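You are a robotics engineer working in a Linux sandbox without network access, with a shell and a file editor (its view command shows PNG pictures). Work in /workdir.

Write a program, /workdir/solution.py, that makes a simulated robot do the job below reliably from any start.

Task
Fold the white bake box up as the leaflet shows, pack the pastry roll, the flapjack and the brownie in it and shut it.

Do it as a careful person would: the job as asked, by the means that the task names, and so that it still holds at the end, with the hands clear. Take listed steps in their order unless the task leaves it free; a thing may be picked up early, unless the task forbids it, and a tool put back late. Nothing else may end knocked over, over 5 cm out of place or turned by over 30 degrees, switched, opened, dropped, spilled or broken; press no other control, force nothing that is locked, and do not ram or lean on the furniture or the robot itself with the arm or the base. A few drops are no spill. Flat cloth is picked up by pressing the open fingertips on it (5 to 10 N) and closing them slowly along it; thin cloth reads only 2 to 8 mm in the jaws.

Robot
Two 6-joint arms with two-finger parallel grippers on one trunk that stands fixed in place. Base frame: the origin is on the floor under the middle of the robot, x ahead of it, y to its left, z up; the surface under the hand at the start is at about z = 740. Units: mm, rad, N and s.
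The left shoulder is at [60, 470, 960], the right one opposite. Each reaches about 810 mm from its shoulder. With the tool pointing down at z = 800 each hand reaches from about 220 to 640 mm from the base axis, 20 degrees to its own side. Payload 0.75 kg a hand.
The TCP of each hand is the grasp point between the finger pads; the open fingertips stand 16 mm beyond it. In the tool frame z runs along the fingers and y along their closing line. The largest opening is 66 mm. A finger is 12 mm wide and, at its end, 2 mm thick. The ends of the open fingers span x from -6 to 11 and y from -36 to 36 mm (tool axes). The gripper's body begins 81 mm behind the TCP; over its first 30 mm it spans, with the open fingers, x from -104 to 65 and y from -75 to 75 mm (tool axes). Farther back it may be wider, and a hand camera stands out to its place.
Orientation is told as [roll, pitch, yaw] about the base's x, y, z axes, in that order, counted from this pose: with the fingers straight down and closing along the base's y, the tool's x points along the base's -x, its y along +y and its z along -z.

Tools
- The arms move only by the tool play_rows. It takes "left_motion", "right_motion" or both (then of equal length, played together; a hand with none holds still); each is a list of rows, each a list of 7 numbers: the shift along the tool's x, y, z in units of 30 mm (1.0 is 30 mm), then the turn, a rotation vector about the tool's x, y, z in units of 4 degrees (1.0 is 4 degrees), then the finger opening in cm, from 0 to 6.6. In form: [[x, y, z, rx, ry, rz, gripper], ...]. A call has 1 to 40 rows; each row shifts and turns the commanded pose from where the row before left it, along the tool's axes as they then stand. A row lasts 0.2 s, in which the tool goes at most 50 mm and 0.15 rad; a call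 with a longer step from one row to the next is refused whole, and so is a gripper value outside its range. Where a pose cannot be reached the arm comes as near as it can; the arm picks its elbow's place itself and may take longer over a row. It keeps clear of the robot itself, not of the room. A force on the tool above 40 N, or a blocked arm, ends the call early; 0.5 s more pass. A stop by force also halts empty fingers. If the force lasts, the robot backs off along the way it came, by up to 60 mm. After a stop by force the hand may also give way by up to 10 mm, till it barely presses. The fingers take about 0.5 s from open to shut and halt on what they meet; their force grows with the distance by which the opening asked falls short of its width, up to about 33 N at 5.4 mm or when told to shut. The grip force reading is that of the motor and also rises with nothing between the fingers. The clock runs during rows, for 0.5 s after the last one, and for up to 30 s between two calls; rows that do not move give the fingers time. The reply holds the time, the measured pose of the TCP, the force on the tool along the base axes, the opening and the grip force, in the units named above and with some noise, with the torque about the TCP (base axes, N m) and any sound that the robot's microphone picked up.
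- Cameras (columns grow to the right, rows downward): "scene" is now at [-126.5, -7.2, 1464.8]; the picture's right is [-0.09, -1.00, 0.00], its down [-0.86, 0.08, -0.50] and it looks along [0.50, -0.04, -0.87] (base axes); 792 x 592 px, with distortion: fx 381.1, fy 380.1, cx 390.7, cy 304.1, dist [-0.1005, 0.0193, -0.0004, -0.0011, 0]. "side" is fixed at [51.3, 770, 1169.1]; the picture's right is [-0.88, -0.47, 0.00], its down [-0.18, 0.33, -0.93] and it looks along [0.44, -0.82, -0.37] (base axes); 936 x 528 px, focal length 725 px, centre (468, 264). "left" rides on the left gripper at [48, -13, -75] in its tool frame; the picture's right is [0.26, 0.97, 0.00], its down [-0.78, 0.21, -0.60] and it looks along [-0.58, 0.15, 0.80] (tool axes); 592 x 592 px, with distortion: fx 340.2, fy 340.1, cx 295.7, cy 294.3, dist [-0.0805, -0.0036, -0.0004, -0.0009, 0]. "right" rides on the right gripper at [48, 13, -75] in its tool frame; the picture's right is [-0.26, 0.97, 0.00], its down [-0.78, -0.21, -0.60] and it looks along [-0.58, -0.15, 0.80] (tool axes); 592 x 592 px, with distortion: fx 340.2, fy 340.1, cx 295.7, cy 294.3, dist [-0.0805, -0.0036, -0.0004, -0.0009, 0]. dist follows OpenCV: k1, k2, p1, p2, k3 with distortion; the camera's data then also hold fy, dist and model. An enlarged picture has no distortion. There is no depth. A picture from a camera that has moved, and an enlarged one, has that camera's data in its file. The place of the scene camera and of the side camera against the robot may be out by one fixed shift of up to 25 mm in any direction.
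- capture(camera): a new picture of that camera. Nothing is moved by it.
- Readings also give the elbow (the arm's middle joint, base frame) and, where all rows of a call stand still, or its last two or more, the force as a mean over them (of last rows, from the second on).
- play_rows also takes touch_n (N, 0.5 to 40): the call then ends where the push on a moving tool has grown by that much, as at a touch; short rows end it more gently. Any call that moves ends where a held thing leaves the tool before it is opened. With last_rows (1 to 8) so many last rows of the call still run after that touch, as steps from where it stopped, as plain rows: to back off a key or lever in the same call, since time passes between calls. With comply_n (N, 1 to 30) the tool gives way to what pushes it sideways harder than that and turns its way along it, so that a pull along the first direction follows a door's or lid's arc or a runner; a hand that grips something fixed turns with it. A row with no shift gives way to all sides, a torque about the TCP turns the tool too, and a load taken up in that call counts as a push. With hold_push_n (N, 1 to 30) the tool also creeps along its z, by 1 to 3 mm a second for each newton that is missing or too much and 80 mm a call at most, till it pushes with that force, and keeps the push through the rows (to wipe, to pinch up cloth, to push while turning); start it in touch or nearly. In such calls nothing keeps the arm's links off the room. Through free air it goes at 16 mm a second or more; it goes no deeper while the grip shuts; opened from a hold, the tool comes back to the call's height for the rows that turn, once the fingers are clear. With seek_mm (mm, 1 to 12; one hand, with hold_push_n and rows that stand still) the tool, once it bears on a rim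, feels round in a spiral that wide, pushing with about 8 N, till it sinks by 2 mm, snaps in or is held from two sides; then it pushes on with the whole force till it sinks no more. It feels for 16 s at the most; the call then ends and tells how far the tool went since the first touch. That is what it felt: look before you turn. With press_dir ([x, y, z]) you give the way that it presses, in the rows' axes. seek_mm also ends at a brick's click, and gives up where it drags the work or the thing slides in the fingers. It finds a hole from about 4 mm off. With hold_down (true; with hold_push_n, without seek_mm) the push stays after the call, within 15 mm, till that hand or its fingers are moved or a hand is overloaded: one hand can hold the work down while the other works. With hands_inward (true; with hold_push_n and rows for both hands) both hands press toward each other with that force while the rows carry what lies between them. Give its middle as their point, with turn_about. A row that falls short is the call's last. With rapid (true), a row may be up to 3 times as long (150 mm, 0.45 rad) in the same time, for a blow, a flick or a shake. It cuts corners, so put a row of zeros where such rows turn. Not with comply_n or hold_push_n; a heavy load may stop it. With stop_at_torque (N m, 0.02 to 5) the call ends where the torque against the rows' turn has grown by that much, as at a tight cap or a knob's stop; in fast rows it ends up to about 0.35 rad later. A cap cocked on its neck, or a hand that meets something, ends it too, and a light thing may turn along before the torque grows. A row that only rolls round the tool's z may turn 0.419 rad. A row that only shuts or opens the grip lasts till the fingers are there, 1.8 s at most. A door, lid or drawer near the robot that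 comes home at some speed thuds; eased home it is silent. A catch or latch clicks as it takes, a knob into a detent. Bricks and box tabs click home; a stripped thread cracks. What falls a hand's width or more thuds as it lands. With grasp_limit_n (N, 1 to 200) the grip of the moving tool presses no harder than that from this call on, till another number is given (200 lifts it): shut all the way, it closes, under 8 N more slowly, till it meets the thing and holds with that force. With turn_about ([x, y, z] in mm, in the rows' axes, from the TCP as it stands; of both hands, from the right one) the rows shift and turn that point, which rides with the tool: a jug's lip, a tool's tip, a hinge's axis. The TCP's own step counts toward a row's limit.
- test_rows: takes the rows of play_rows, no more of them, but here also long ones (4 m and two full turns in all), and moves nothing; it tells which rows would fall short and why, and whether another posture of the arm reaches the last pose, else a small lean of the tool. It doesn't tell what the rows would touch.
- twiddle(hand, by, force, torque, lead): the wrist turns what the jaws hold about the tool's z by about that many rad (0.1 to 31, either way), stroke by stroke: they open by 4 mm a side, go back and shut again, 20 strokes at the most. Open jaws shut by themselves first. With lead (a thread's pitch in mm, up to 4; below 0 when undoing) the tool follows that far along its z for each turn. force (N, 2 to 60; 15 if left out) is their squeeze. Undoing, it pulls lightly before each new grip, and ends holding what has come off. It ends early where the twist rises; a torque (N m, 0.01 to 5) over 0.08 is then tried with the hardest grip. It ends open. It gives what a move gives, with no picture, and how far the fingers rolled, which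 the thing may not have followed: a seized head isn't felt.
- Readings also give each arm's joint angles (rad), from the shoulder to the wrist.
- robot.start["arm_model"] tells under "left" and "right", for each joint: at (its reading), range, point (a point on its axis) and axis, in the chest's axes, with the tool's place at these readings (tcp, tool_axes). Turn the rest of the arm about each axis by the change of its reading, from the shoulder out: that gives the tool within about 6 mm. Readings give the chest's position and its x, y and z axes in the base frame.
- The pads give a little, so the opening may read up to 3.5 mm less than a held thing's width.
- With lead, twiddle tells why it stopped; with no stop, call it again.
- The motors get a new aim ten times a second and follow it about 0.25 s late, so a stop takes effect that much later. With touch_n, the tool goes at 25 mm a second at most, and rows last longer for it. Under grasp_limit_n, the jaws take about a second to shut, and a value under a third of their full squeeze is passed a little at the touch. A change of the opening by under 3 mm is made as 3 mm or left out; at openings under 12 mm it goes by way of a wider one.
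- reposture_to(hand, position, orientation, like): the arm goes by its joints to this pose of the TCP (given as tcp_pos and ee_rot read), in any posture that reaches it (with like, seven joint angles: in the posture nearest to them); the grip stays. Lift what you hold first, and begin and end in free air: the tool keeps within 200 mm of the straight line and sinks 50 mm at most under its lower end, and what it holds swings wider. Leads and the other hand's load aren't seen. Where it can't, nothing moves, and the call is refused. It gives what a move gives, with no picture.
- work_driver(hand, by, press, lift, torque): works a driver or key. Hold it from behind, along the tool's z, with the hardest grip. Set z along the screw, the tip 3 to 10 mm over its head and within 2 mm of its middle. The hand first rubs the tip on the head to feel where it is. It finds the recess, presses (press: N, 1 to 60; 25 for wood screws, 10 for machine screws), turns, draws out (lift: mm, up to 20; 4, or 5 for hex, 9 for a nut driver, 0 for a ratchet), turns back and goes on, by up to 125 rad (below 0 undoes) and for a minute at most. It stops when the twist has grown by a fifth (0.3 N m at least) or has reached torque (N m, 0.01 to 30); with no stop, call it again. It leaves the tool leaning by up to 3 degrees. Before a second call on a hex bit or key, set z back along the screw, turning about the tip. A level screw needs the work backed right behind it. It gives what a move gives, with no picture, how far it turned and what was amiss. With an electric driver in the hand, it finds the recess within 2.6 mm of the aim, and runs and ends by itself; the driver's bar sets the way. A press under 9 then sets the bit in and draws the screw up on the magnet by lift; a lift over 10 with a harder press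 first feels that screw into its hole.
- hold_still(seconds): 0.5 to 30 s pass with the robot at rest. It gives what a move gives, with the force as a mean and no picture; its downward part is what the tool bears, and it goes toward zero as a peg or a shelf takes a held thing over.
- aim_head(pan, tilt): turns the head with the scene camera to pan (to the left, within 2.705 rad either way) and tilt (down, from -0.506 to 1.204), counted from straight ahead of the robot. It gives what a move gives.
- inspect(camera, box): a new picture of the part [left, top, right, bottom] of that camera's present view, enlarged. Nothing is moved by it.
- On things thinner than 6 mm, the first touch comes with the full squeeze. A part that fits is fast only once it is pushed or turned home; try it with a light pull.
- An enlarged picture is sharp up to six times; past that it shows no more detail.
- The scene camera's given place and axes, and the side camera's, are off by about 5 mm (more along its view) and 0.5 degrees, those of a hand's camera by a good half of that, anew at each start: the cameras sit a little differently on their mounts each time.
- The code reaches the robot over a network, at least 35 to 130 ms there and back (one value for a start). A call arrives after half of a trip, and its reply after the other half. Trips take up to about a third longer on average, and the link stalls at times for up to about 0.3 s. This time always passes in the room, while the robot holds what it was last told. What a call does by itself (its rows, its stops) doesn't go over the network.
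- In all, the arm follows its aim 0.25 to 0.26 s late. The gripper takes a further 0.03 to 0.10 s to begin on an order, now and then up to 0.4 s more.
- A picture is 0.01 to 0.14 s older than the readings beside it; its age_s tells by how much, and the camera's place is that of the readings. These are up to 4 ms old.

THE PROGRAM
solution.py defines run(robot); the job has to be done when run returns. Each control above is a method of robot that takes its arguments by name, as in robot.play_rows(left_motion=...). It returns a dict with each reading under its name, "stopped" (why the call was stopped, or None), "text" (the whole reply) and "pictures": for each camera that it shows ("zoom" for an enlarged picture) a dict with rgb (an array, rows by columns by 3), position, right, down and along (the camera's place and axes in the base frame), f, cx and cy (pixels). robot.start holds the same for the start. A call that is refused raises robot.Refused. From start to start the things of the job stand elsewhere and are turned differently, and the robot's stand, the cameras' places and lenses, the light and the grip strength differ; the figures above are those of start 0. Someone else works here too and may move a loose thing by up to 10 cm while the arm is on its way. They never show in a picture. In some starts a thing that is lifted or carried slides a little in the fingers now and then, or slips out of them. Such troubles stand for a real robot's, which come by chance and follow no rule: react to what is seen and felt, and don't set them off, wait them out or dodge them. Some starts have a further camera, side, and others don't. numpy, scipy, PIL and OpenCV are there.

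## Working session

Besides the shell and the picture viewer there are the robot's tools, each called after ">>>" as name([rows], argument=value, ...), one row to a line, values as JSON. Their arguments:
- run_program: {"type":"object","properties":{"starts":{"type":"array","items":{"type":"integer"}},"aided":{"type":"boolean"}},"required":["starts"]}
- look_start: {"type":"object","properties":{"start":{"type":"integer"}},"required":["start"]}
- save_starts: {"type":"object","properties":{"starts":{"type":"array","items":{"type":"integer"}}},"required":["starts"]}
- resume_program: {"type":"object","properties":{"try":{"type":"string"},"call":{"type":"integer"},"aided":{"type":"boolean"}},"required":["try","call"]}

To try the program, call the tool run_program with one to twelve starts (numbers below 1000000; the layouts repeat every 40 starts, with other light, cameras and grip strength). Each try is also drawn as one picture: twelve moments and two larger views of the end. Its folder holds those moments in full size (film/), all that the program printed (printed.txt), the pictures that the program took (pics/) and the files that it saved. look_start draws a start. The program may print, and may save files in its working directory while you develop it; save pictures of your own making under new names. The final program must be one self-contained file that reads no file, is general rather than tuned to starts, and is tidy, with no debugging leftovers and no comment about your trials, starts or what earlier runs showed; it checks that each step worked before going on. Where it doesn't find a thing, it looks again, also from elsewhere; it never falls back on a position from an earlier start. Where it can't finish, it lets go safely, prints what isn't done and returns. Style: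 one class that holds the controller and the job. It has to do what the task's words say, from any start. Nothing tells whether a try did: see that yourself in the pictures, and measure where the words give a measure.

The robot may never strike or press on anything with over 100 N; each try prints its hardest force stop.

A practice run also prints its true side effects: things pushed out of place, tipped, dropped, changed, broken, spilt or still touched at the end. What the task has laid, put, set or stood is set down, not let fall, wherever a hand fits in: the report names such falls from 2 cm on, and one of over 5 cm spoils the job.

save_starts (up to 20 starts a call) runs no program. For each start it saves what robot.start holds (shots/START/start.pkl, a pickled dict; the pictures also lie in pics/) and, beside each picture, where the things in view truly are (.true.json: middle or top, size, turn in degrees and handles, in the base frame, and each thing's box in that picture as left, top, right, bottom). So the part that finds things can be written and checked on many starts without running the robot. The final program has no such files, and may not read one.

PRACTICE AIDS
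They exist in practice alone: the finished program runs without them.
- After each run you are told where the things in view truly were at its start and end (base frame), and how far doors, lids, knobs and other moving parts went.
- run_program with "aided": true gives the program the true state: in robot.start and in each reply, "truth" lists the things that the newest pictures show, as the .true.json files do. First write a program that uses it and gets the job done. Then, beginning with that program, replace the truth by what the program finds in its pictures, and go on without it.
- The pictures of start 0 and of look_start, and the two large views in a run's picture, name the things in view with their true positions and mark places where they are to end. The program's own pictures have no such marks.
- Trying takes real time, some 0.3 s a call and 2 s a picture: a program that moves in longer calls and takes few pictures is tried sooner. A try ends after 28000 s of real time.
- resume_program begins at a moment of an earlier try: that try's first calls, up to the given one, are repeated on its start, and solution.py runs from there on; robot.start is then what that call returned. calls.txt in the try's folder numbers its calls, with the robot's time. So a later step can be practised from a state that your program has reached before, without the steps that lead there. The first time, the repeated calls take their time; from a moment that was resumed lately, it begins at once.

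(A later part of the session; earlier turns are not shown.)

```bash
cd /workdir; cat dev/job.py; cat dev/lab.py
```

```text
from lab import *
from model import *
DN=np.array([0,0,-1.]); Z3=np.zeros(3); h='right'
TRUE={'front':'front wall','top':'wall top','inner':'inner wall','back':'back wall','lid':'lid','flap':'lid flap','left wing':'left lid wing','right wing':'right lid wing'}
ABBR={n:''.join(w[0] for w in n.split()).upper() if ' ' in n else n[:2] for n in NAMES}
SEEN=set(); PICS=[]
class Job(Lab):
    def __init__(self,robot):
        super().__init__(robot); self.angle={n:0. for n in NAMES[1:]}; self.doubt={n:0. for n in NAMES[1:]}; self.known={}
    def call(self,name,**a):
        r=super().call(name,**a)
        for l in r.get('text','').split('\n'):
            k=re.sub(r'[-\d.]+','',l)[:40]
            if not re.match(r'(time|left_|right_|chest|head)',l) and (k not in SEEN or re.search('sound|heard|short|reach',l)): SEEN.add(k); print(f'  <{self.calls}>',l[:200])
        self.known.update(self.truth()); return r
    def tang(self,n):
        t=self.truth().get('white bake box '+TRUE.get(n,n)); return np.nan if t is None else t['now']
    def say(self,tag,*hands):
        s=f'[{self.calls}] {tag}:'
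        if 'white bake box' in self.truth():
            b=self.true_box(); d=self.box-b; s+=f" box {b[0]:.0f},{b[1]:.0f},{np.degrees(b[2]):.0f} t{self.truth()['white bake box']['tilt']} err {d[0]:.0f},{d[1]:.0f},{(np.degrees(d[2])+180)%360-180:.1f}"
        s+=' '+' '.join(f"{ABBR[n]}{self.tang(n):.0f}"+(f"({self.angle[n]:.0f})" if not abs(self.tang(n)-self.angle[n])<2.5 else '') for n in NAMES[1:] if abs(self.tang(n))>0.9 or abs(self.angle[n])>1.5)
        for k in hands:
            p,R=self.pose(k); a,_=self.aim(k); B=rz(self.box[2])
            s+=f" | tip {(B.T@(p-self.world([0,0,0]))).round()} e {(B.T@(p-a)).round()} w{self.last[k+'_opening']:.0f} g{self.last[k+'_finger_force']:.0f}"
        print(s)
    def op(self,hand=h): return self.last[hand+'_opening']
    def wait(self,s): self.call('hold_still',seconds=s)
    def up(self,z=75,hand=h):
        tip=self.aim(hand)[0]; self.move(hand,(np.r_[tip[:2],max(tip[2],TABLE+z)],None,None,Z3),speed=120)
    def state(self): return np.r_[self.box,list(self.angle.values())]
    def family(self,name): return [name]+[m for n in NAMES[1:] if PANELS[n][0]==name for m in self.family(n)]
    def expect(self,name,angle,doubt=10.): self.angle[name],self.doubt[name]=angle,doubt
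    def measure(self,pics,slack=6.,scan=()):
        views=[(p,self.cam_pose(p)) for p in pics]; state=self.state(); before=state.copy()
        spread=np.r_[slack,slack,slack/130,list(self.doubt.values())]
        if scan:
            state[:3]=fit_box(views,state,spread)[0][:3]
            for name in scan:
                k=[2+INDEX[n] for n in ((name,'inner') if name=='top' else (name,))]; group=[INDEX[n] for n in self.family(name)]; tried=np.arange(0,121,2.)/len(k)
                sc=[sum(edge_score(p,c,np.where(np.isin(np.arange(len(state)),k),a,state),group) for p,c in views)-abs(a-state[k[0]])/40 for a in tried]
                state[k]=tried[np.argmax(sc)]; spread[k]=4
        state,error,sought,found=fit_box(views,state,spread)
        PICS.append(dict(pics=[{k:v for k,v in p.items() if k not in('white','clear','smooth')} for p in pics],cams=[v[1] for v in views],before=before,after=state,spread=spread,truth=self.truth(),call=self.calls))
        good=found.sum()>max(25,0.6*sought.sum())
        if good:
            self.box=state[:3]
            for n,a,e in zip(NAMES[1:],state[3:],error[3:]): self.angle[n]=a; self.doubt[n]=min(self.doubt[n],max(2*e,2.))
        else: print('  poor fit',self.calls,found.sum(),sought.sum())
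        return good
    def survey(self,*scan,tag='survey'):
        self.up(); self.swing(h,np.array([300.,-560,950]),DOWN,66); self.resync(h); pic=self.snap('scene',(0,-60,10),290)
        if not self.measure([pic],10,scan):
            self.box=find_box(pic,self.cam_pose(pic),self.state(),self.box[2]+np.radians(np.arange(-40,41,4)))[0]; self.measure([pic],8,scan)
        self.say(tag)
    def peek(self,*scan,hand=h):
        pic=self.picture(hand); return self.measure([pic],5,scan) or self.measure([pic],15,scan)
    def stand(self,pivot,azimuth,roll,w,grip=None,flip=0):
        out=rz(self.box[2]+D(azimuth))@[np.cos(D(roll)),0,np.sin(D(roll))]
        return self.world(pivot)+out*w/2,self.tool(azimuth-90+flip,roll,azimuth+180),w if grip is None else grip
    def best_flip(self,poses,hand=h):
        def cost(f):
            q=None;c=0
            for p in poses(f):
                q=self.solve(hand,p[0],p[1],q)
                if q is None: return 1e9
                c=max(c,abs(q[5]))
            return c
        return min((0,180),key=cost)
    def hover(self,pose,*scan,high=72,hand=h):
        for _ in range(2):
            tip,R,g=pose()[:3]; self.up(high,hand); self.swing(hand,np.r_[tip[:2],max(TABLE+high+8,tip[2]+15)],R,g)
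            if self.peek(*scan,hand=hand): return
            self.survey(*scan)
    def land(self,pose,press=7):
        tip,R,g=pose
        self.move(h,(np.r_[tip[:2],self.aim(h)[0][2]],R,g),(tip+[0,0,7],),speed=70); self.settle(h)
        self.move(h,(tip,),(None,None,None,press*DN),speed=20)
    def reach(self,pose,rolls,hand=h):
        q=self.goal[hand]; best=None
        for r in rolls:
            n=self.solve(hand,*pose(r)[:2],q)
            if n is None or (best is not None and np.abs(n-q).max()>0.25): break
            best,q=r,n
        return best
    def hinge(self,name):
        _,at,way,shape=PANELS[name]; u=np.array([*way,0.]); L=54.8 if name=='top' else max((np.array(shape)-at)@way)
        return np.array([at[0],-210 if 'wing' in name else at[1],3.]),u,np.degrees(np.arctan2(u[1],u[0])),L
    def bent(self,name): return self.angle[name]+(self.angle['inner'] if name=='top' else 0)
    def tbent(self,name): return self.tang(name)+(self.tang('inner') if name=='top' else 0)
    def set_bent(self,name,a,doubt=10):
        for n in (('top','inner') if name=='top' else (name,)): self.expect(n,a/(2 if name=='top' else 1),doubt)
    def lift(self,name,goal=34):
        """edge pinch cycles till the panel stands at the goal"""
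        o,u,azimuth,L=self.hinge(name); scan=(); misses=0
        for attempt in range(10):
            def layout():
                a=self.bent(name); out=L*np.cos(D(a)); w0=min(66,out+19); gap=min(7.5,(w0-out)*0.5)
                return a,w0,gap,o+u*(out+gap-w0),-np.degrees(3/w0)+(0,-0.8,0.8)[misses%3]
            a,w0,gap,P,r0=layout()
            f=self.best_flip(lambda f:[self.stand(P,azimuth,r,w,flip=f) for r,w in((0,66),(25,50),(35,40))])
            S=lambda r,w,g=None:self.stand(P,azimuth,r,w,g,f)
            self.hover(lambda:S(r0,w0),*scan); scan=(name,); a,w0,gap,P,r0=layout(); U=rz(self.box[2])@u
            if a>=goal: return f
            A=lambda:f" {self.tbent(name):.0f}/{self.op():.0f}/{self.last['right_finger_force']:.0f}"
            log=f'{name} est {a:.0f} true {self.tbent(name):.0f}'
            self.land(S(r0,w0),8); limit=20 if a<6 else self.reach(lambda r:S(r,40),range(0,54,2))-2
            load=lambda r:(10.5+2*np.sin(D(r)))*DN-3*U
            self.move(h,S(r0,w0-gap,w0-gap-7),(None,),(None,None,None,9*DN-3*U),grasp_limit_n=8); log+=f' limit {limit} pinch'+A(); w=self.op()
            holds=lambda:self.last['right_finger_force']>2
            if holds():
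                self.move(h,(*S(3,w,w-7),load(0)),S(7,w,w-7),spin=0.1 if a<6 else 0.2); log+=A(); r=7
                while holds() and r<limit:
                    r=min(r+15,limit); w=self.op(); self.move(h,(*S(r,w-2,w-9),load(r)),spin=0.22); log+=A()
                if holds(): self.wait(4)
                w=self.op(); self.set_bent(name,0.55*(a+1.2*r)-4)
                self.move(h,(*S(r/2,w,w-4),7*DN)); self.move(h,(None,None,w0),(None,),grasp_limit_n=200); self.move(h,(*S(0,w0),Z3))
            else:
                self.move(h,(None,None,w0,Z3),grasp_limit_n=200)
            misses+=self.bent(name)<6
            print(log,'rest',A())
        raise RuntimeError('not lifted')
    def grab(self,name,f,s=13):
        o,u,azimuth,L=self.hinge(name); a=self.bent(name); r=float(np.clip(a-60,-24,0))
        def F(r,g=0): return self.stand(np.array([*o[:2],1.5])+(rz(D(azimuth))@[-np.sin(D(r)),0,np.cos(D(r))])*s,azimuth,r,0,g,f)
        self.F=F; w=min(60,L*np.cos(D(a))+14); A=o+u*(L*np.cos(D(a))+8)+[0,0,2]
        tip,R,_=self.stand(A-(u*np.cos(D(r))+EZ*np.sin(D(r)))*w,azimuth,r,w,flip=f)
        self.move(h,(np.r_[tip[:2],self.aim(h)[0][2]],R,w),(tip,),speed=70); self.say(f'astride {r:.0f}',h)
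        self.move(h,F(r),(None,),(None,),speed=25,grasp_limit_n=15); self.say('shut',h)
        self.move(h,F(0)); self.say('upright',h)
    def overbend(self,top=54,hold=8):
        F=self.F; top=self.reach(F,range(0,top+1,2))
        self.move(h,*[F(r) for r in np.linspace(0,top,5)[1:]],spin=0.35); self.say(f'over {top}',h); self.wait(hold)
        self.move(h,F(top/2),F(0))
    def let_go(self):
        self.move(h,(None,None,30),(None,),grasp_limit_n=200); self.up()
    def carry(self,target):
        tip,R=self.aim(h); local=rz(self.box[2]).T@(tip-self.world(Z3)); Rl=rz(self.box[2]).T@R
        self.move(h,(self.world(local,target),rz(target[2])@Rl),speed=80,spin=0.3); self.box=np.array(target,float); self.say('carried',h)
    def side(self,s,target=None):
        name='left side' if s>0 else 'right side'
        self.grab(name,self.lift(name))
        if target is not None: self.carry(target)
        self.overbend(); self.let_go(); self.expect(name,80); self.expect(name[:-4]+'front ear',0,2); self.expect(name[:-4]+'back ear',0,2); self.survey(name)
    def ear(self,sx,sy):
        n=('left' if sx>0 else 'right'); name=n+(' front' if sy>0 else ' back')+' ear'
        P=np.array([48.,50]); B=np.array([sx*(91.5-P[0]),sy*(70.7+P[1]),3])
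        def S(A,roll,f):
            v=(np.array(A)-P)*[-sx,sy]; return self.stand(B,np.degrees(np.arctan2(v[1],v[0])),roll,min(66,np.hypot(*v)),flip=f)
        path=[((-18,50),7),((0,44),7),((12,34),7),((22,22),7),((29,10),6),((31,0),5),((30,-8),4),((29,-13),3)]
        f=self.best_flip(lambda f:[S(A,r,f) for A,r in path])
        self.hover(lambda:S(*path[0],f)); self.land(S(*path[0],f),6); self.say(f'ear {sx} {sy}',h)
        out=[]
        for A,r in path[1:]: self.move(h,S(A,r,f),speed=40,spin=0.3); out.append(f"{self.tang(n+' side'):.0f}/{self.tang(name):.0f}")
        self.snap('side',B+[0,0,20],130); self.wait(6); print('  ',' '.join(out))
        self.move(h,S((34,15),7,f),(None,None,None,Z3)); self.up(); self.expect(name,85); self.doubt[n+' side']=5; self.survey(name)
    def mark(self,name,hand=h):
        super().mark(name,hand); pickle.dump(PICS,open('pics.pkl','wb'))
import pickle, os
from core import *
np.set_printoptions(precision=1,suppress=True,linewidth=200)
D=np.radians
SHORT={'right side':'R','left side':'L','front wall':'F','wall top':'T','inner wall':'I','back wall':'B','lid':'Lid','lid flap':'Flap','right lid wing':'RW','left lid wing':'LW','right front ear':'RF','left front ear':'LF','right back ear':'RB','left back ear':'LB'}
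class LabMixin:
    def truth(self):
        return {t['name']:t for t in self.last.get('truth',[])}
    def true_box(self):
        T=self.truth(); b=T['white bake box']; c=np.array(b['centre'][:2]); 
        ref={'right side':(-91.5,0),'left side':(91.5,0),'front wall':(0,74),'back wall':(0,-74)}
        A=[(0,0)];B=[c]
        for k,v in ref.items():
            if 'white bake box '+k in T: A.append(v);B.append(T['white bake box '+k]['pivot'][:2])
        A=np.array(A,float);B=np.array(B,float); a=A-A.mean(0); bb=B-B.mean(0)
        yaw=np.arctan2((a[:,0]*bb[:,1]-a[:,1]*bb[:,0]).sum(),(a*bb).sum()) if len(A)>1 else D(b['yaw']-180)
        y2=D(b['yaw']); y2=yaw+(y2-yaw+np.pi/2)%np.pi-np.pi/2
        return np.array([*(B.mean(0)-rz(yaw)[:2,:2]@A.mean(0)),(yaw+y2)/2])
    def say(self,tag,*hands):
        T=self.truth(); s=f'[{self.calls}] {tag}:'
        b=T.get('white bake box')
        if b: s+=f" box {[int(x) for x in b['centre']]} {b['yaw']:.0f} t{b['tilt']}"
        s+=' '+' '.join(f"{v}{T['white bake box '+k]['now']:.0f}" for k,v in SHORT.items() if 'white bake box '+k in T and abs(T['white bake box '+k]['now'])>0.6)
        for h in hands:
            p,R=self.pose(h); a,_=self.aim(h); B=rz(self.box[2])
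            s+=f" | {h[0]} tip {B.T@(p-self.world([0,0,0]))} e {B.T@(p-a)} w{self.last[h+'_opening']:.0f} g{self.last[h+'_finger_force']:.0f}"
        for l in self.last.get('text','').split('\n'):
            if 'sound' in l or 'heard' in l or 'micro' in l: s+=' '+l
        print(s)
    def save(self,name):
        d={k:v for k,v in self.__dict__.items() if k not in("robot","last") and not callable(v)}
        pickle.dump(d,open(name+'.pkl','wb')); print('saved',name,'at call',self.calls)
    def restore(self,path):
        self.__dict__.update(pickle.load(open(path,'rb')))
    def snap(self,camera='scene',centre=(0,0,20),size=170):
        if not hasattr(self,'full'): self.full={}
        if camera not in self.full:
            p=self.picture(camera); self.full[camera]={k:v for k,v in p.items() if k!='rgb'}
        p=self.full[camera]; pos,ax=told_pose(p); c=self.world(centre); u=project(p,c,pos,ax); r=size*p['f']/np.linalg.norm(c-pos)
        W,H=(792,592) if camera=='scene' else (936,528); a=H/W
        return self.picture(camera,[max(0,u[0]-r),max(0,u[1]-r*a),min(W,u[0]+r),min(H,u[1]+r*a)])
    def tool(self,yaw,lean=0,toward=0):
        """box-frame tool: yaw of closing line from box y; hand leans by lean toward azimuth 'toward' (deg)"""
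        return rz(self.box[2])@turn([-np.sin(D(toward)),np.cos(D(toward)),0],D(lean))@rz(D(yaw))@DOWN
    def park(self,h):
        self.swing(h,np.array([330.,-SIDE[h]*470,930]),DOWN)
    def calibrate(self,hands=HANDS):
        self.box=self.true_box(); views=[];fingers={}
        for h in HANDS: self.resync(h)
        for h in HANDS: self.park(h)
        c=self.world([0,-60,0]); self.call('aim_head',pan=float(np.arctan2(c[1],c[0]+110)),tilt=0.9)
        pic=self.snap(centre=(0,-60,0),size=300); v=self.lock_outline(pic,self.cam_pose(pic)); views.append(v)
        for h in hands:
            s=SIDE[h]; pics=[]; az=np.degrees(np.arctan2(*(SHOULDER[h]-c)[1::-1])-self.box[2])
            for (x,y,z),yaw,lean,to in [((-60,-40,190),0,0,0),((-70,-40,130),0,30,az+40),((-30,-60,140),90*s,25,az),((-40,30,120),45*s,35,az-50),((-20,0,150),-60*s,30,az),((-60,20,100),20*s,20,az+90),((-60,0,110),-20*s,40,az+10)]:
                tip=self.world([x,y+(70 if h=='left' else 0),z]); R=self.tool(yaw,lean,to)
                if self.solve(h,tip,R) is None: print('skip',h,x,y,z); continue
                self.swing(h,tip,R); e0=self.pose(h)[0]-self.aim(h)[0]; self.settle(h); pic=self.picture(h); pics.append(pic)
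                v=self.lock_outline(pic,self.cam_pose(pic)); print(h,e0,self.pose(h)[0]-self.aim(h)[0],self.calls,v and len(v['points']))
                if v: views.append(v)
            fingers[h]=self.lock_fingers(h,pics); self.park(h)
        print('rms',np.round(self.adjust(views,fingers),2).tolist(),[len(f['points']) for f in fingers.values()])
        for h in hands: print(h,'off',np.degrees(self.offset[h]),'cam',self.cam_error[h][:3],np.degrees(self.cam_error[h][3:]),'bias',(self.bias[h]*1000).round().tolist())
        print('scene',self.cam_error['scene'][:3],np.degrees(self.cam_error['scene'][3:]),'box',self.box*[1,1,57.3],'true',self.true_box()*[1,1,57.3])
    def play(self,h,steps,**o):
        ok=super().play(h,steps,**o)
        LOG.append(dict(h=h,sent=self.sent[h].copy(),goal=self.goal[h].copy(),slide=self.slide[h].copy(),q=self.read_q(h),load=self.load[h].copy(),n=len(steps),call=self.calls,F=self.last[h+'_contact_force']))
        return ok
    def mark(self,name,h='right'):
        self.move(h,(None,)); self.save(name); pickle.dump(LOG,open('log.pkl','wb'))
LOG=[]
class Lab(LabMixin,Core): pass
```

```bash
cd /workdir; cat dev/model.py; cat dev/lay.py; cat dev/mont.py dev/m2.py
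```

```text
from core import *


def mirrored(half):
    return half + [(-x, y) for x, y in half[::-1]]


# The blank, lying flat, in its own frame (origin in the middle of the base, +y to the front wall).
# name: (parent, a point of its hinge, direction from the hinge to the free end, outline)
PANELS = {
    'base': (None, (0, 0), (0, 1), mirrored([(91.5, 74), (91.5, -74)])),
    'front': ('base', (0, 74), (0, 1), mirrored([(92.4, 125.2), (92.4, 74)])),
    'top': ('front', (0, 125.2), (0, 1), mirrored([(88.6, 131.9), (88.6, 125.2)])),
    'inner': ('top', (0, 131.9), (0, 1), mirrored([(85.5, 180), (88.4, 131.9)])),
    'back': ('base', (0, -74), (0, -1), mirrored([(91.4, -74), (91.4, -125)])),
    'lid': ('back', (0, -125), (0, -1), mirrored([(87, -125), (87, -263.2)])),
    'flap': ('lid', (0, -263.2), (0, -1), mirrored([(82, -263.2), (70.5, -305.5)])),
}
for _s, _side in ((1, 'left'), (-1, 'right')):
    for _name, _parent, _at, _way, _shape in (
            ('side', 'base', (91.5, 0), (1, 0), [(91.5, 72), (142, 72), (142, -72), (91.5, -72)]),
            ('front ear', _side + ' side', (118, 70.7), (0, 1),
             [(94.6, 70.7), (94.6, 129.5), (130.5, 129.5), (140, 110.5), (140, 70.7)]),
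            ('back ear', _side + ' side', (118, -70.7), (0, -1),
             [(140, -70.7), (140, -110.5), (130.5, -129.5), (94.6, -129.5), (94.6, -70.7)]),
            ('wing', 'lid', (86.8, -193), (1, 0),
             [(86.8, -132), (97, -134), (110, -146), (122, -163), (129.5, -179), (129.5, -239.5), (86.8, -255)])):
        PANELS[f'{_side} {_name}'] = (_parent, (_s * _at[0], _at[1]), (_s * _way[0], _way[1]),
                                      [(_s * x, y) for x, y in _shape][::_s])
NAMES = list(PANELS)
INDEX = {name: i for i, name in enumerate(NAMES)}


def edge_table(step=5):
    """Points along the panels' edges: place, tangent, panel, and whether the edge is cut rather than creased."""
    rows = []
    loops = [(name, shape) for name, (_, _, _, shape) in PANELS.items()]
    loops += [('base', [(x - 18, 65.5), (x + 18, 65.5), (x + 18, 70.2), (x - 18, 70.2)]) for x in (-50, 50)]
    for number, (name, shape) in enumerate(loops):
        slot = number >= len(PANELS)
        creases = [] if slot else [p for n, p in PANELS.items() if name in (n, p[0]) and p[0]]
        for a, b in zip(np.array(shape, float), np.roll(shape, -1, 0)):
            length = np.linalg.norm(b - a)
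            for u in np.linspace(3, length - 3, int(length / step)) / length if length > 10 else ():
                p = a + u * (b - a)
                cut = all(abs((p - at) @ np.array(way)) > 1.5 for _, at, way, _ in creases)
                if name == 'inner' and p[1] > 179 and 30 < abs(p[0]) < 70:
                    p = p + [0, 3] if 36 < abs(p[0]) < 64 else None
                if p is not None:
                    rows.append([*p, 0, *((b - a) / length), 0, INDEX[name], cut, slot])
    rows = np.array(rows)
    return rows[:, :3], rows[:, 3:6], rows[:, 6].astype(int), rows[:, 7] > 0, rows[:, 8] > 0


EDGE_AT, EDGE_ALONG, EDGE_PANEL, EDGE_CUT, EDGE_SLOT = edge_table()


def frames(box, angles):
    """Rotation and shift of each panel's middle plane, from the flat blank's frame to the base frame."""
    spins, shifts = [rz(box[2])], [np.array([box[0], box[1], TABLE + CARD / 2])]
    for (parent, at, way, _), angle in list(zip(PANELS.values(), angles))[1:]:
        a, at, k = np.radians(angle), np.array([*at, 0.]), INDEX[parent]
        fold = rx(a * way[1]) if way[1] else ry(-a * way[0])
        spins.append(spins[k] @ fold)
        shifts.append(shifts[k] + spins[k] @ (at - fold @ at))
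    return np.array(spins), np.array(shifts)


def first_hit(spins, shifts, eye, points, skip):
    """For rays from the eye through the points: how far along (1 at the point) they first meet a panel."""
    nearest = np.full(len(points), np.inf)
    for k, (_, _, _, shape) in enumerate(PANELS.values()):
        start, rays = (eye - shifts[k]) @ spins[k], (points - eye) @ spins[k]
        t = -start[2] / (rays[:, 2] + 1e-9)
        hit, inside = start[:2] + t[:, None] * rays[:, :2], (t > 0) & (skip != k)
        for a, b in zip(np.array(shape, float), np.roll(shape, -1, 0)):
            inside &= (hit - a) @ unit([a[1] - b[1], b[0] - a[0]]) < 1
        nearest[inside] = np.minimum(nearest, t)[inside]
    return nearest


def edge_points(spins, shifts, which, face):
    k = EDGE_PANEL[which]
    return np.einsum('nij,nj->ni', spins[k], EDGE_AT[which] + face[:, None] * EZ * CARD / 2) + shifts[k]


def visible_edges(pic, cam, spins, shifts):
    """Edge points at which a white face is seen to end: numbers, faces, pixels and outward picture normals."""
    every, k = np.arange(len(EDGE_AT)), EDGE_PANEL
    normal = spins[k, :, 2]
    face = np.sign(((cam[0] - shifts[k]) * normal).sum(1))
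    points = edge_points(spins, shifts, every, face)
    along = np.einsum('nij,nj->ni', spins[k], EDGE_ALONG)
    outward, sight = np.cross(normal, along), cam[0] - points
    distance = np.linalg.norm(sight, axis=1)
    uv, across = image_normals(pic, cam, points, along, outward)
    rim = ((project(pic, points - face[:, None] * normal * CARD, *cam) - uv) * across).sum(1)
    breadth = ((uv - project(pic, points - 8 * outward, *cam)) * across).sum(1)
    beyond = first_hit(spins, shifts, cam[0], points + 3.5 * outward - face[:, None] * normal * CARD / 2, k)
    good = (EDGE_CUT & (rim > 1.2)) | np.isinf(beyond) | EDGE_SLOT
    good &= (first_hit(spins, shifts, cam[0], points, k) > 1 - 1 / distance) & (breadth > 2)
    good &= (-sight @ cam[1][:, 2] > 0.55 * distance) & (uv > 5).all(1)
    good &= (uv < np.array(pic['rgb'].shape[1::-1]) - 6).all(1)
    return every[good], face[good], uv[good], across[good]


def prepare(pic):
    """Adds to a picture how white each pixel is, and where dark bodies (arms, fingers) hide the view."""
    if 'white' not in pic:
        rgb = cv2.GaussianBlur(pic['rgb'].astype(np.float32), (0, 0), 0.7)
        level = np.percentile(rgb[..., 2], 98)
        dark = cv2.morphologyEx((rgb[..., 0] < 0.36 * level).astype(np.uint8), cv2.MORPH_OPEN, np.ones((9, 9)))
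        pic['white'] = (rgb[..., 2] - 0.6 * rgb[..., 0]) / level
        pic['clear'] = 1 - cv2.dilate(dark, np.ones((9, 9))).astype(np.float32)
    return pic


def edge_profile(pic, uv, across, reach):
    """How much like the end of a white face the picture looks along the normals: (offsets, scores in 0..1)."""
    steps = np.arange(-reach - 1.5, reach + 1.51, 0.5)
    line = uv[:, None] + across[:, None] * steps[:, None]
    white = sample(pic['white'], line)
    return steps[3:-3], (white[:, :-6] - white[:, 6:]) * sample(pic['clear'], line)[:, 3:-3] / 0.3


def fit_box(views, state, spread, rounds=7):
    """Fits (x, y, yaw, hinge angles) to pictures, given as (picture, camera pose).

    Gives the state, its covariance and, for each panel, the edge points looked for and those that agree."""
    free = np.flatnonzero(spread > 0)
    slack = np.tile([0, 0, 1.0, 0.004, 0.004, 0], len(views))
    scale = np.r_[spread[free], slack]
    y, cover = np.zeros(len(scale)), np.eye(len(scale))

    def unpack(y):
        s = state.copy()
        s[free] += (y * scale)[:len(free)]
        cams = []
        for (_, (eye, axes)), nudge in zip(views, (y * scale)[len(free):].reshape(-1, 6)):
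            spot = eye + axes[:, 2] * (TABLE - eye[2]) / min(axes[2, 2], -0.5)
            spin = turn(nudge[3:] + 1e-12, np.linalg.norm(nudge[3:]))
            cams.append((spot + spin @ (eye - spot) + nudge[:3], spin @ axes))
        return s, frames(s[:3], np.r_[0, s[3:]]), cams

    for count in range(rounds):
        _, placed, cams = unpack(y)
        seen = [visible_edges(prepare(pic), cam, *placed) for (pic, _), cam in zip(views, cams)]

        def offsets(y):
            _, placed, cams = unpack(y)
            return np.concatenate([((project(pic, edge_points(*placed, which, face), *cam) - uv) * across).sum(1)
                                   for (pic, _), cam, (which, face, uv, across) in zip(views, cams, seen)])

        which = np.concatenate([s[0] for s in seen])
        if len(which) < 10:
            return state, np.diag(spread ** 2), np.zeros(len(NAMES)), np.zeros(len(NAMES))
        slope = np.stack([offsets(y + 1e-3 * e) if k else np.zeros(len(which))
                          for e, k in zip(np.eye(len(y)), scale)], 1) / 1e-3
        doubt = np.sqrt(np.einsum('ni,ij,nj->n', slope, cover, slope) + 1.5)
        reach = int(min(2.5 * doubt.max(), 70)) + 2
        steps = np.arange(-reach, reach + 0.01, 0.5)
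        score = np.vstack([edge_profile(pic, uv, across, reach)[1] for (pic, _), (_, _, uv, across)
                           in zip(views, seen) if len(uv)])
        crest = (score >= np.roll(score, 1, 1)) & (score >= np.roll(score, -1, 1))
        best = (np.clip(score, 0, 0.6) * crest * np.exp(-0.25 * (steps / doubt[:, None]) ** 2)).argmax(1)
        found, strength = peak(np.where(np.abs(np.arange(len(steps)) - best[:, None]) < 2, score, -1), steps)
        trust = np.clip(strength / 0.3 - 0.5, 0, 1) * (np.abs(found) < 2.5 * doubt + 1)
        move = np.zeros(len(y))
        for width in (1, 0.5, 0.25, 0.25):
            noise = np.hypot(width * doubt, 0.8)
            weight = trust / (1 + ((found - slope @ move) / noise) ** 2) ** 2 / (noise ** 2 * 6)
            know = slope.T @ (slope * weight[:, None]) + np.eye(len(y))
            move = np.linalg.solve(know, slope.T @ (weight * found) - y)
        y = y + move
        cover = np.linalg.inv(know) + cover * 0.3
    agree = (trust > 0.5) & (np.abs(found - slope @ move) < 2)
    clear = np.concatenate([sample(pic['clear'], s[2][None])[0] for (pic, _), s in zip(views, seen) if len(s[2])]) > 0.5
    error = np.zeros(len(state))
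    error[free] = (np.sqrt(np.diag(np.linalg.inv(know))) * scale)[:len(free)]
    counts = [np.bincount(EDGE_PANEL[which][m], minlength=len(NAMES)) for m in (clear, agree & clear)]
    return unpack(y)[0], error, *counts


def edge_score(pic, cam, state, panels=None):
    """How well the picture bears out a state: agreeing edge points less a share of the missing ones."""
    which, _, uv, across = visible_edges(prepare(pic), cam, *frames(state[:3], np.r_[0, state[3:]]))
    keep = np.ones(len(which), bool) if panels is None else np.isin(EDGE_PANEL[which], panels)
    if not keep.any():
        return 0.
    score = np.clip(edge_profile(pic, uv[keep], across[keep], 2.5)[1].max(1) / 0.5, 0, 1)
    return float(((score - 0.4) * sample(pic['clear'], uv[keep][None])[0]).sum())


def find_box(pic, cam, state, yaws, cell=4.):
    """Coarse search for the box's outline, as seen against the table: candidates for (x, y, yaw), best first."""
    xs, ys = np.arange(-100, 900, cell), np.arange(-1000, 700, cell)
    grid = np.stack([*np.meshgrid(xs, ys, indexing='ij'), np.full((len(xs), len(ys)), TABLE)], -1)
    uv = project(pic, grid, *cam)
    rgb = sample(cv2.GaussianBlur(pic['rgb'].astype(np.float32), (0, 0), 1), uv)
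    known = (uv > 0).all(-1) & (uv < pic['rgb'].shape[1::-1]).all(-1) & (sample(prepare(pic)['clear'], uv) > 0.5)
    known &= (grid - cam[0]) @ cam[1][:, 2] > 0.55 * np.linalg.norm(grid - cam[0], axis=-1)
    tint = np.log((rgb[..., 0] + 5) / (rgb[..., 2] + 5))
    near = known & (np.abs(grid[..., 0] - 420) < 200) & (np.abs(grid[..., 1] + 200) < 450)
    card, wood = np.percentile(tint[near], [8, 70])
    evidence = (np.clip((card + wood - 2 * tint) / (wood - card) * 2, -1, 1) * known).astype(np.float32)
    half, found = int(360 / cell), []
    evidence = np.pad(evidence, half)
    for yaw in yaws:
        spins, shifts = frames([state[0], state[1], yaw], np.r_[0, state[3:]])
        shadow = np.zeros((2 * half + 1, 2 * half + 1), np.uint8)
        for spin, shift, (_, _, _, shape) in zip(spins, shifts, PANELS.values()):
            rays = np.c_[shape, np.zeros(len(shape))] @ spin.T + shift - cam[0]
            flat = (cam[0] + rays * (TABLE - cam[0][2]) / rays[:, 2:])[:, :2] - state[:2]
            cv2.fillPoly(shadow, [np.round((flat[:, ::-1] / cell + half) * 8).astype(np.int32)], 1, shift=3)
        pattern = (1.3 * shadow - cv2.dilate(shadow, np.ones((9, 9))) * (1 - shadow.astype(float))
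                   - cv2.erode(shadow, np.ones((9, 9)))).astype(np.float32)
        match = cv2.matchTemplate(evidence, pattern, cv2.TM_CCORR)
        i, j = np.unravel_index(match.argmax(), match.shape)
        found.append((match[i, j], np.array([xs[i], ys[j], yaw])))
    return [place for _, place in sorted(found, key=lambda f: -f[0])]


def draw(pic, cam, state, k=1):
    im = np.ascontiguousarray((255 * np.clip(pic['rgb'] / np.percentile(pic['rgb'], 99.5), 0, 1) ** 0.8).astype(np.uint8))
    im = cv2.resize(im, None, fx=k, fy=k)
    which, _, uv, across = visible_edges(prepare(pic), cam, *frames(state[:3], np.r_[0, state[3:]]))
    if len(uv):
        sc = edge_profile(pic, uv, across, 2)[1].max(1); cl = sample(pic['clear'], uv[None])[0]
        for p, s, c in zip(uv, sc, cl):
            cv2.circle(im, tuple(np.round(((p + .5) * k - .5) * 4).astype(int)), 5, (0, 0, 255) if c < .5 else (0, 200, 0) if s > .3 else (255, 0, 0), -1, shift=2)
    return im
import json,glob,numpy as np,sys,pickle
sys.path.insert(0,'/workdir/dev')
from core import *
from PIL import Image
def truth(s):
    T={}
    for f in sorted(glob.glob(f'/workdir/shots/{s}/pics/*.true.json')):
        for t in json.load(open(f))['things']: T.setdefault(t['name'],t)
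    return T
def boxpose(T):
    b=T['white bake box']; c=np.array(b['centre'][:2])
    ref={'right side':(-91.5,0),'left side':(91.5,0),'front wall':(0,74),'back wall':(0,-74)}
    A=[(0,0)];B=[c]
    for k,v in ref.items():
        if 'white bake box '+k in T: A.append(v);B.append(T['white bake box '+k]['pivot'][:2])
    A=np.array(A,float);B=np.array(B,float); a=A-A.mean(0); bb=B-B.mean(0)
    yaw=np.arctan2((a[:,0]*bb[:,1]-a[:,1]*bb[:,0]).sum(),(a*bb).sum())
    return np.array([*(B.mean(0)-rz(yaw)[:2,:2]@A.mean(0)),yaw])
if __name__=='__main__':
  tiles=[]
  for s in range(40):
    T=truth(s); st=pickle.load(open(f'/workdir/shots/{s}/start.pkl','rb')); p=st['pictures']['scene']
    k=5.; X,Y=np.meshgrid(np.arange(950,100,-k),np.arange(600,-900,-k),indexing='ij')
    uv=project(p,np.stack([X,Y,X*0+740],-1),*told_pose(p)); im=sample(p['rgb'],uv); im=(255*np.clip(im/np.percentile(im,99.5),0,1)**0.7).astype(np.uint8)
    px=lambda x,y:(int((600-y)/k),int((950-x)/k))
    for h in HANDS: cv2.circle(im,px(*SHOULDER[h][:2]),int(700/k),(255,0,0),1)
    cv2.putText(im,str(s),(3,14),0,.5,(255,255,0),2); tiles.append(im)
  Image.fromarray(np.vstack([np.hstack(tiles[i:i+5]) for i in range(0,40,5)])).save('/workdir/v/a.png')
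import sys,glob,numpy as np,cv2
from PIL import Image
# mont.py run [first] [cols] [width] : montage of the program's pictures
run=sorted(glob.glob(f'/workdir/runs/{sys.argv[1]}*'))[-1]
sel=sys.argv[2] if len(sys.argv)>2 else ':'
cols=int(sys.argv[3]) if len(sys.argv)>3 else 3; w=int(sys.argv[4]) if len(sys.argv)>4 else 460
fs=[f for f in sorted(glob.glob(run+'/pics/*.png'),key=lambda f:int(f.split('/')[-1].split('_')[0])) if '/000_' not in f]
fs=eval(f'fs[{sel}]') if ':' in sel else [fs[int(i)] for i in sel.split(',')]
h=int(w*0.66); ims=[]
for f in fs:
    im=np.array(Image.open(f).convert('RGB')); im=(255*np.clip(im/np.percentile(im,99.5),0,1)**0.8).astype(np.uint8)
    k=min(w/im.shape[1],h/im.shape[0]); im=cv2.resize(im,None,fx=k,fy=k,interpolation=cv2.INTER_AREA)
    o=np.zeros((h,w,3),np.uint8); o[:im.shape[0],:im.shape[1]]=im[:h,:w]; cv2.putText(o,f.split('/')[-1][:-4],(3,14),0,.45,(255,0,0),1); ims.append(o)
while len(ims)%cols: ims.append(ims[0]*0)
Image.fromarray(np.vstack([np.hstack(ims[i:i+cols]) for i in range(0,len(ims),cols)])).save('/workdir/v/a.png'); print(len(fs))
import sys,glob,numpy as np,cv2
from PIL import Image
run=sorted(glob.glob(f'/workdir/runs/{sys.argv[1]}*'))[-1]; cols=int(sys.argv[2]); w=int(sys.argv[3]); sel=sys.argv[4] if len(sys.argv)>4 else ':'
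fs=[f for f in sorted(glob.glob(run+'/pics/*zoom*.png'),key=lambda f:int(f.split('/')[-1].split('_')[0]))]
fs=eval(f'fs[{sel}]'); ims=[]
for f in fs:
    im=np.array(Image.open(f).convert('RGB')); im=(255*np.clip(im/np.percentile(im,99.5),0,1)**0.6).astype(np.uint8)
    im=cv2.resize(im,(w,w*im.shape[0]//im.shape[1]),interpolation=cv2.INTER_AREA); cv2.putText(im,f.split('/')[-1][:3],(3,14),0,.45,(255,0,0),1); ims.append(im)
H=max(i.shape[0] for i in ims); ims=[np.pad(i,((0,H-i.shape[0]),(0,0),(0,0))) for i in ims]
while len(ims)%cols: ims.append(ims[0]*0)
Image.fromarray(np.vstack([np.hstack(ims[i:i+cols]) for i in range(0,len(ims),cols)])).save('/workdir/v/a.png'); print(len(fs))
```

```bash
cd /workdir; tail -15 runs/026_start16/printed.txt; python dev/m2.py 026 2 700 2:; 
```

```text
[172] survey: box 391,-232,0 t0 err -1,-1,0.4 RS83 RBE-1
saved a at call 173
left side est 0 true 0 limit 20 pinch 0/59/8 11/58/5 26/57/6 rest  12/66/0
left side est 11 true 12 limit 50 pinch 12/59/8 23/58/5 42/56/7 54/49/3 65/46/5 rest  35/66/0
[209] astride -24: box 372,-234,1 t0 err 0,1,0.1 LS35 RS82 | tip [115.   0.  17.] e [-1.  0.  1.] w55 g0
[210] shut: box 356,-236,3 t0 err 17,3,-1.5 LS36 RS82 | tip [98.  1. 13.] e [1. 1. 0.] w20 g0
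[211] upright: box 360,-234,3 t0 err 12,1,-1.7 LS67(34) RS82 RFE-1 | tip [95.  3. 25.] e [ 3.  3. 11.] w10 g13
[212] over 54: box 379,-229,-0 t0 err -6,-4,1.4 LS138(34) LFE-3(0) LBE-3(0) RS82 RFE-1 RBE-1 | tip [83.  1. 16.] e [2. 1. 6.] w3 g16
[221] survey: box 377,-231,1 t0 err -0,-0,0.1 LSnan(83) LBE-1 RS82 RBE-1
saved b at call 222
[228] ear -1 1: box 377,-231,1 t0 err -1,-2,-0.1 LS84 LFE-1 LBE-1 RS82 RFE-1 RBE-1 | tip [-76. 120.   6.] e [ 0. -1. -1.] w66 g0
   90/6 98/18 101/22 100/24 100/22 99/16 97/9
  poor fit 244 18 366
[244] survey: box 437,-219,13 t0 err -0,-1,0.4 LSnan(82) LBE-1 RS83 RFEnan(116) RBE-1
saved c at call 245
3
```

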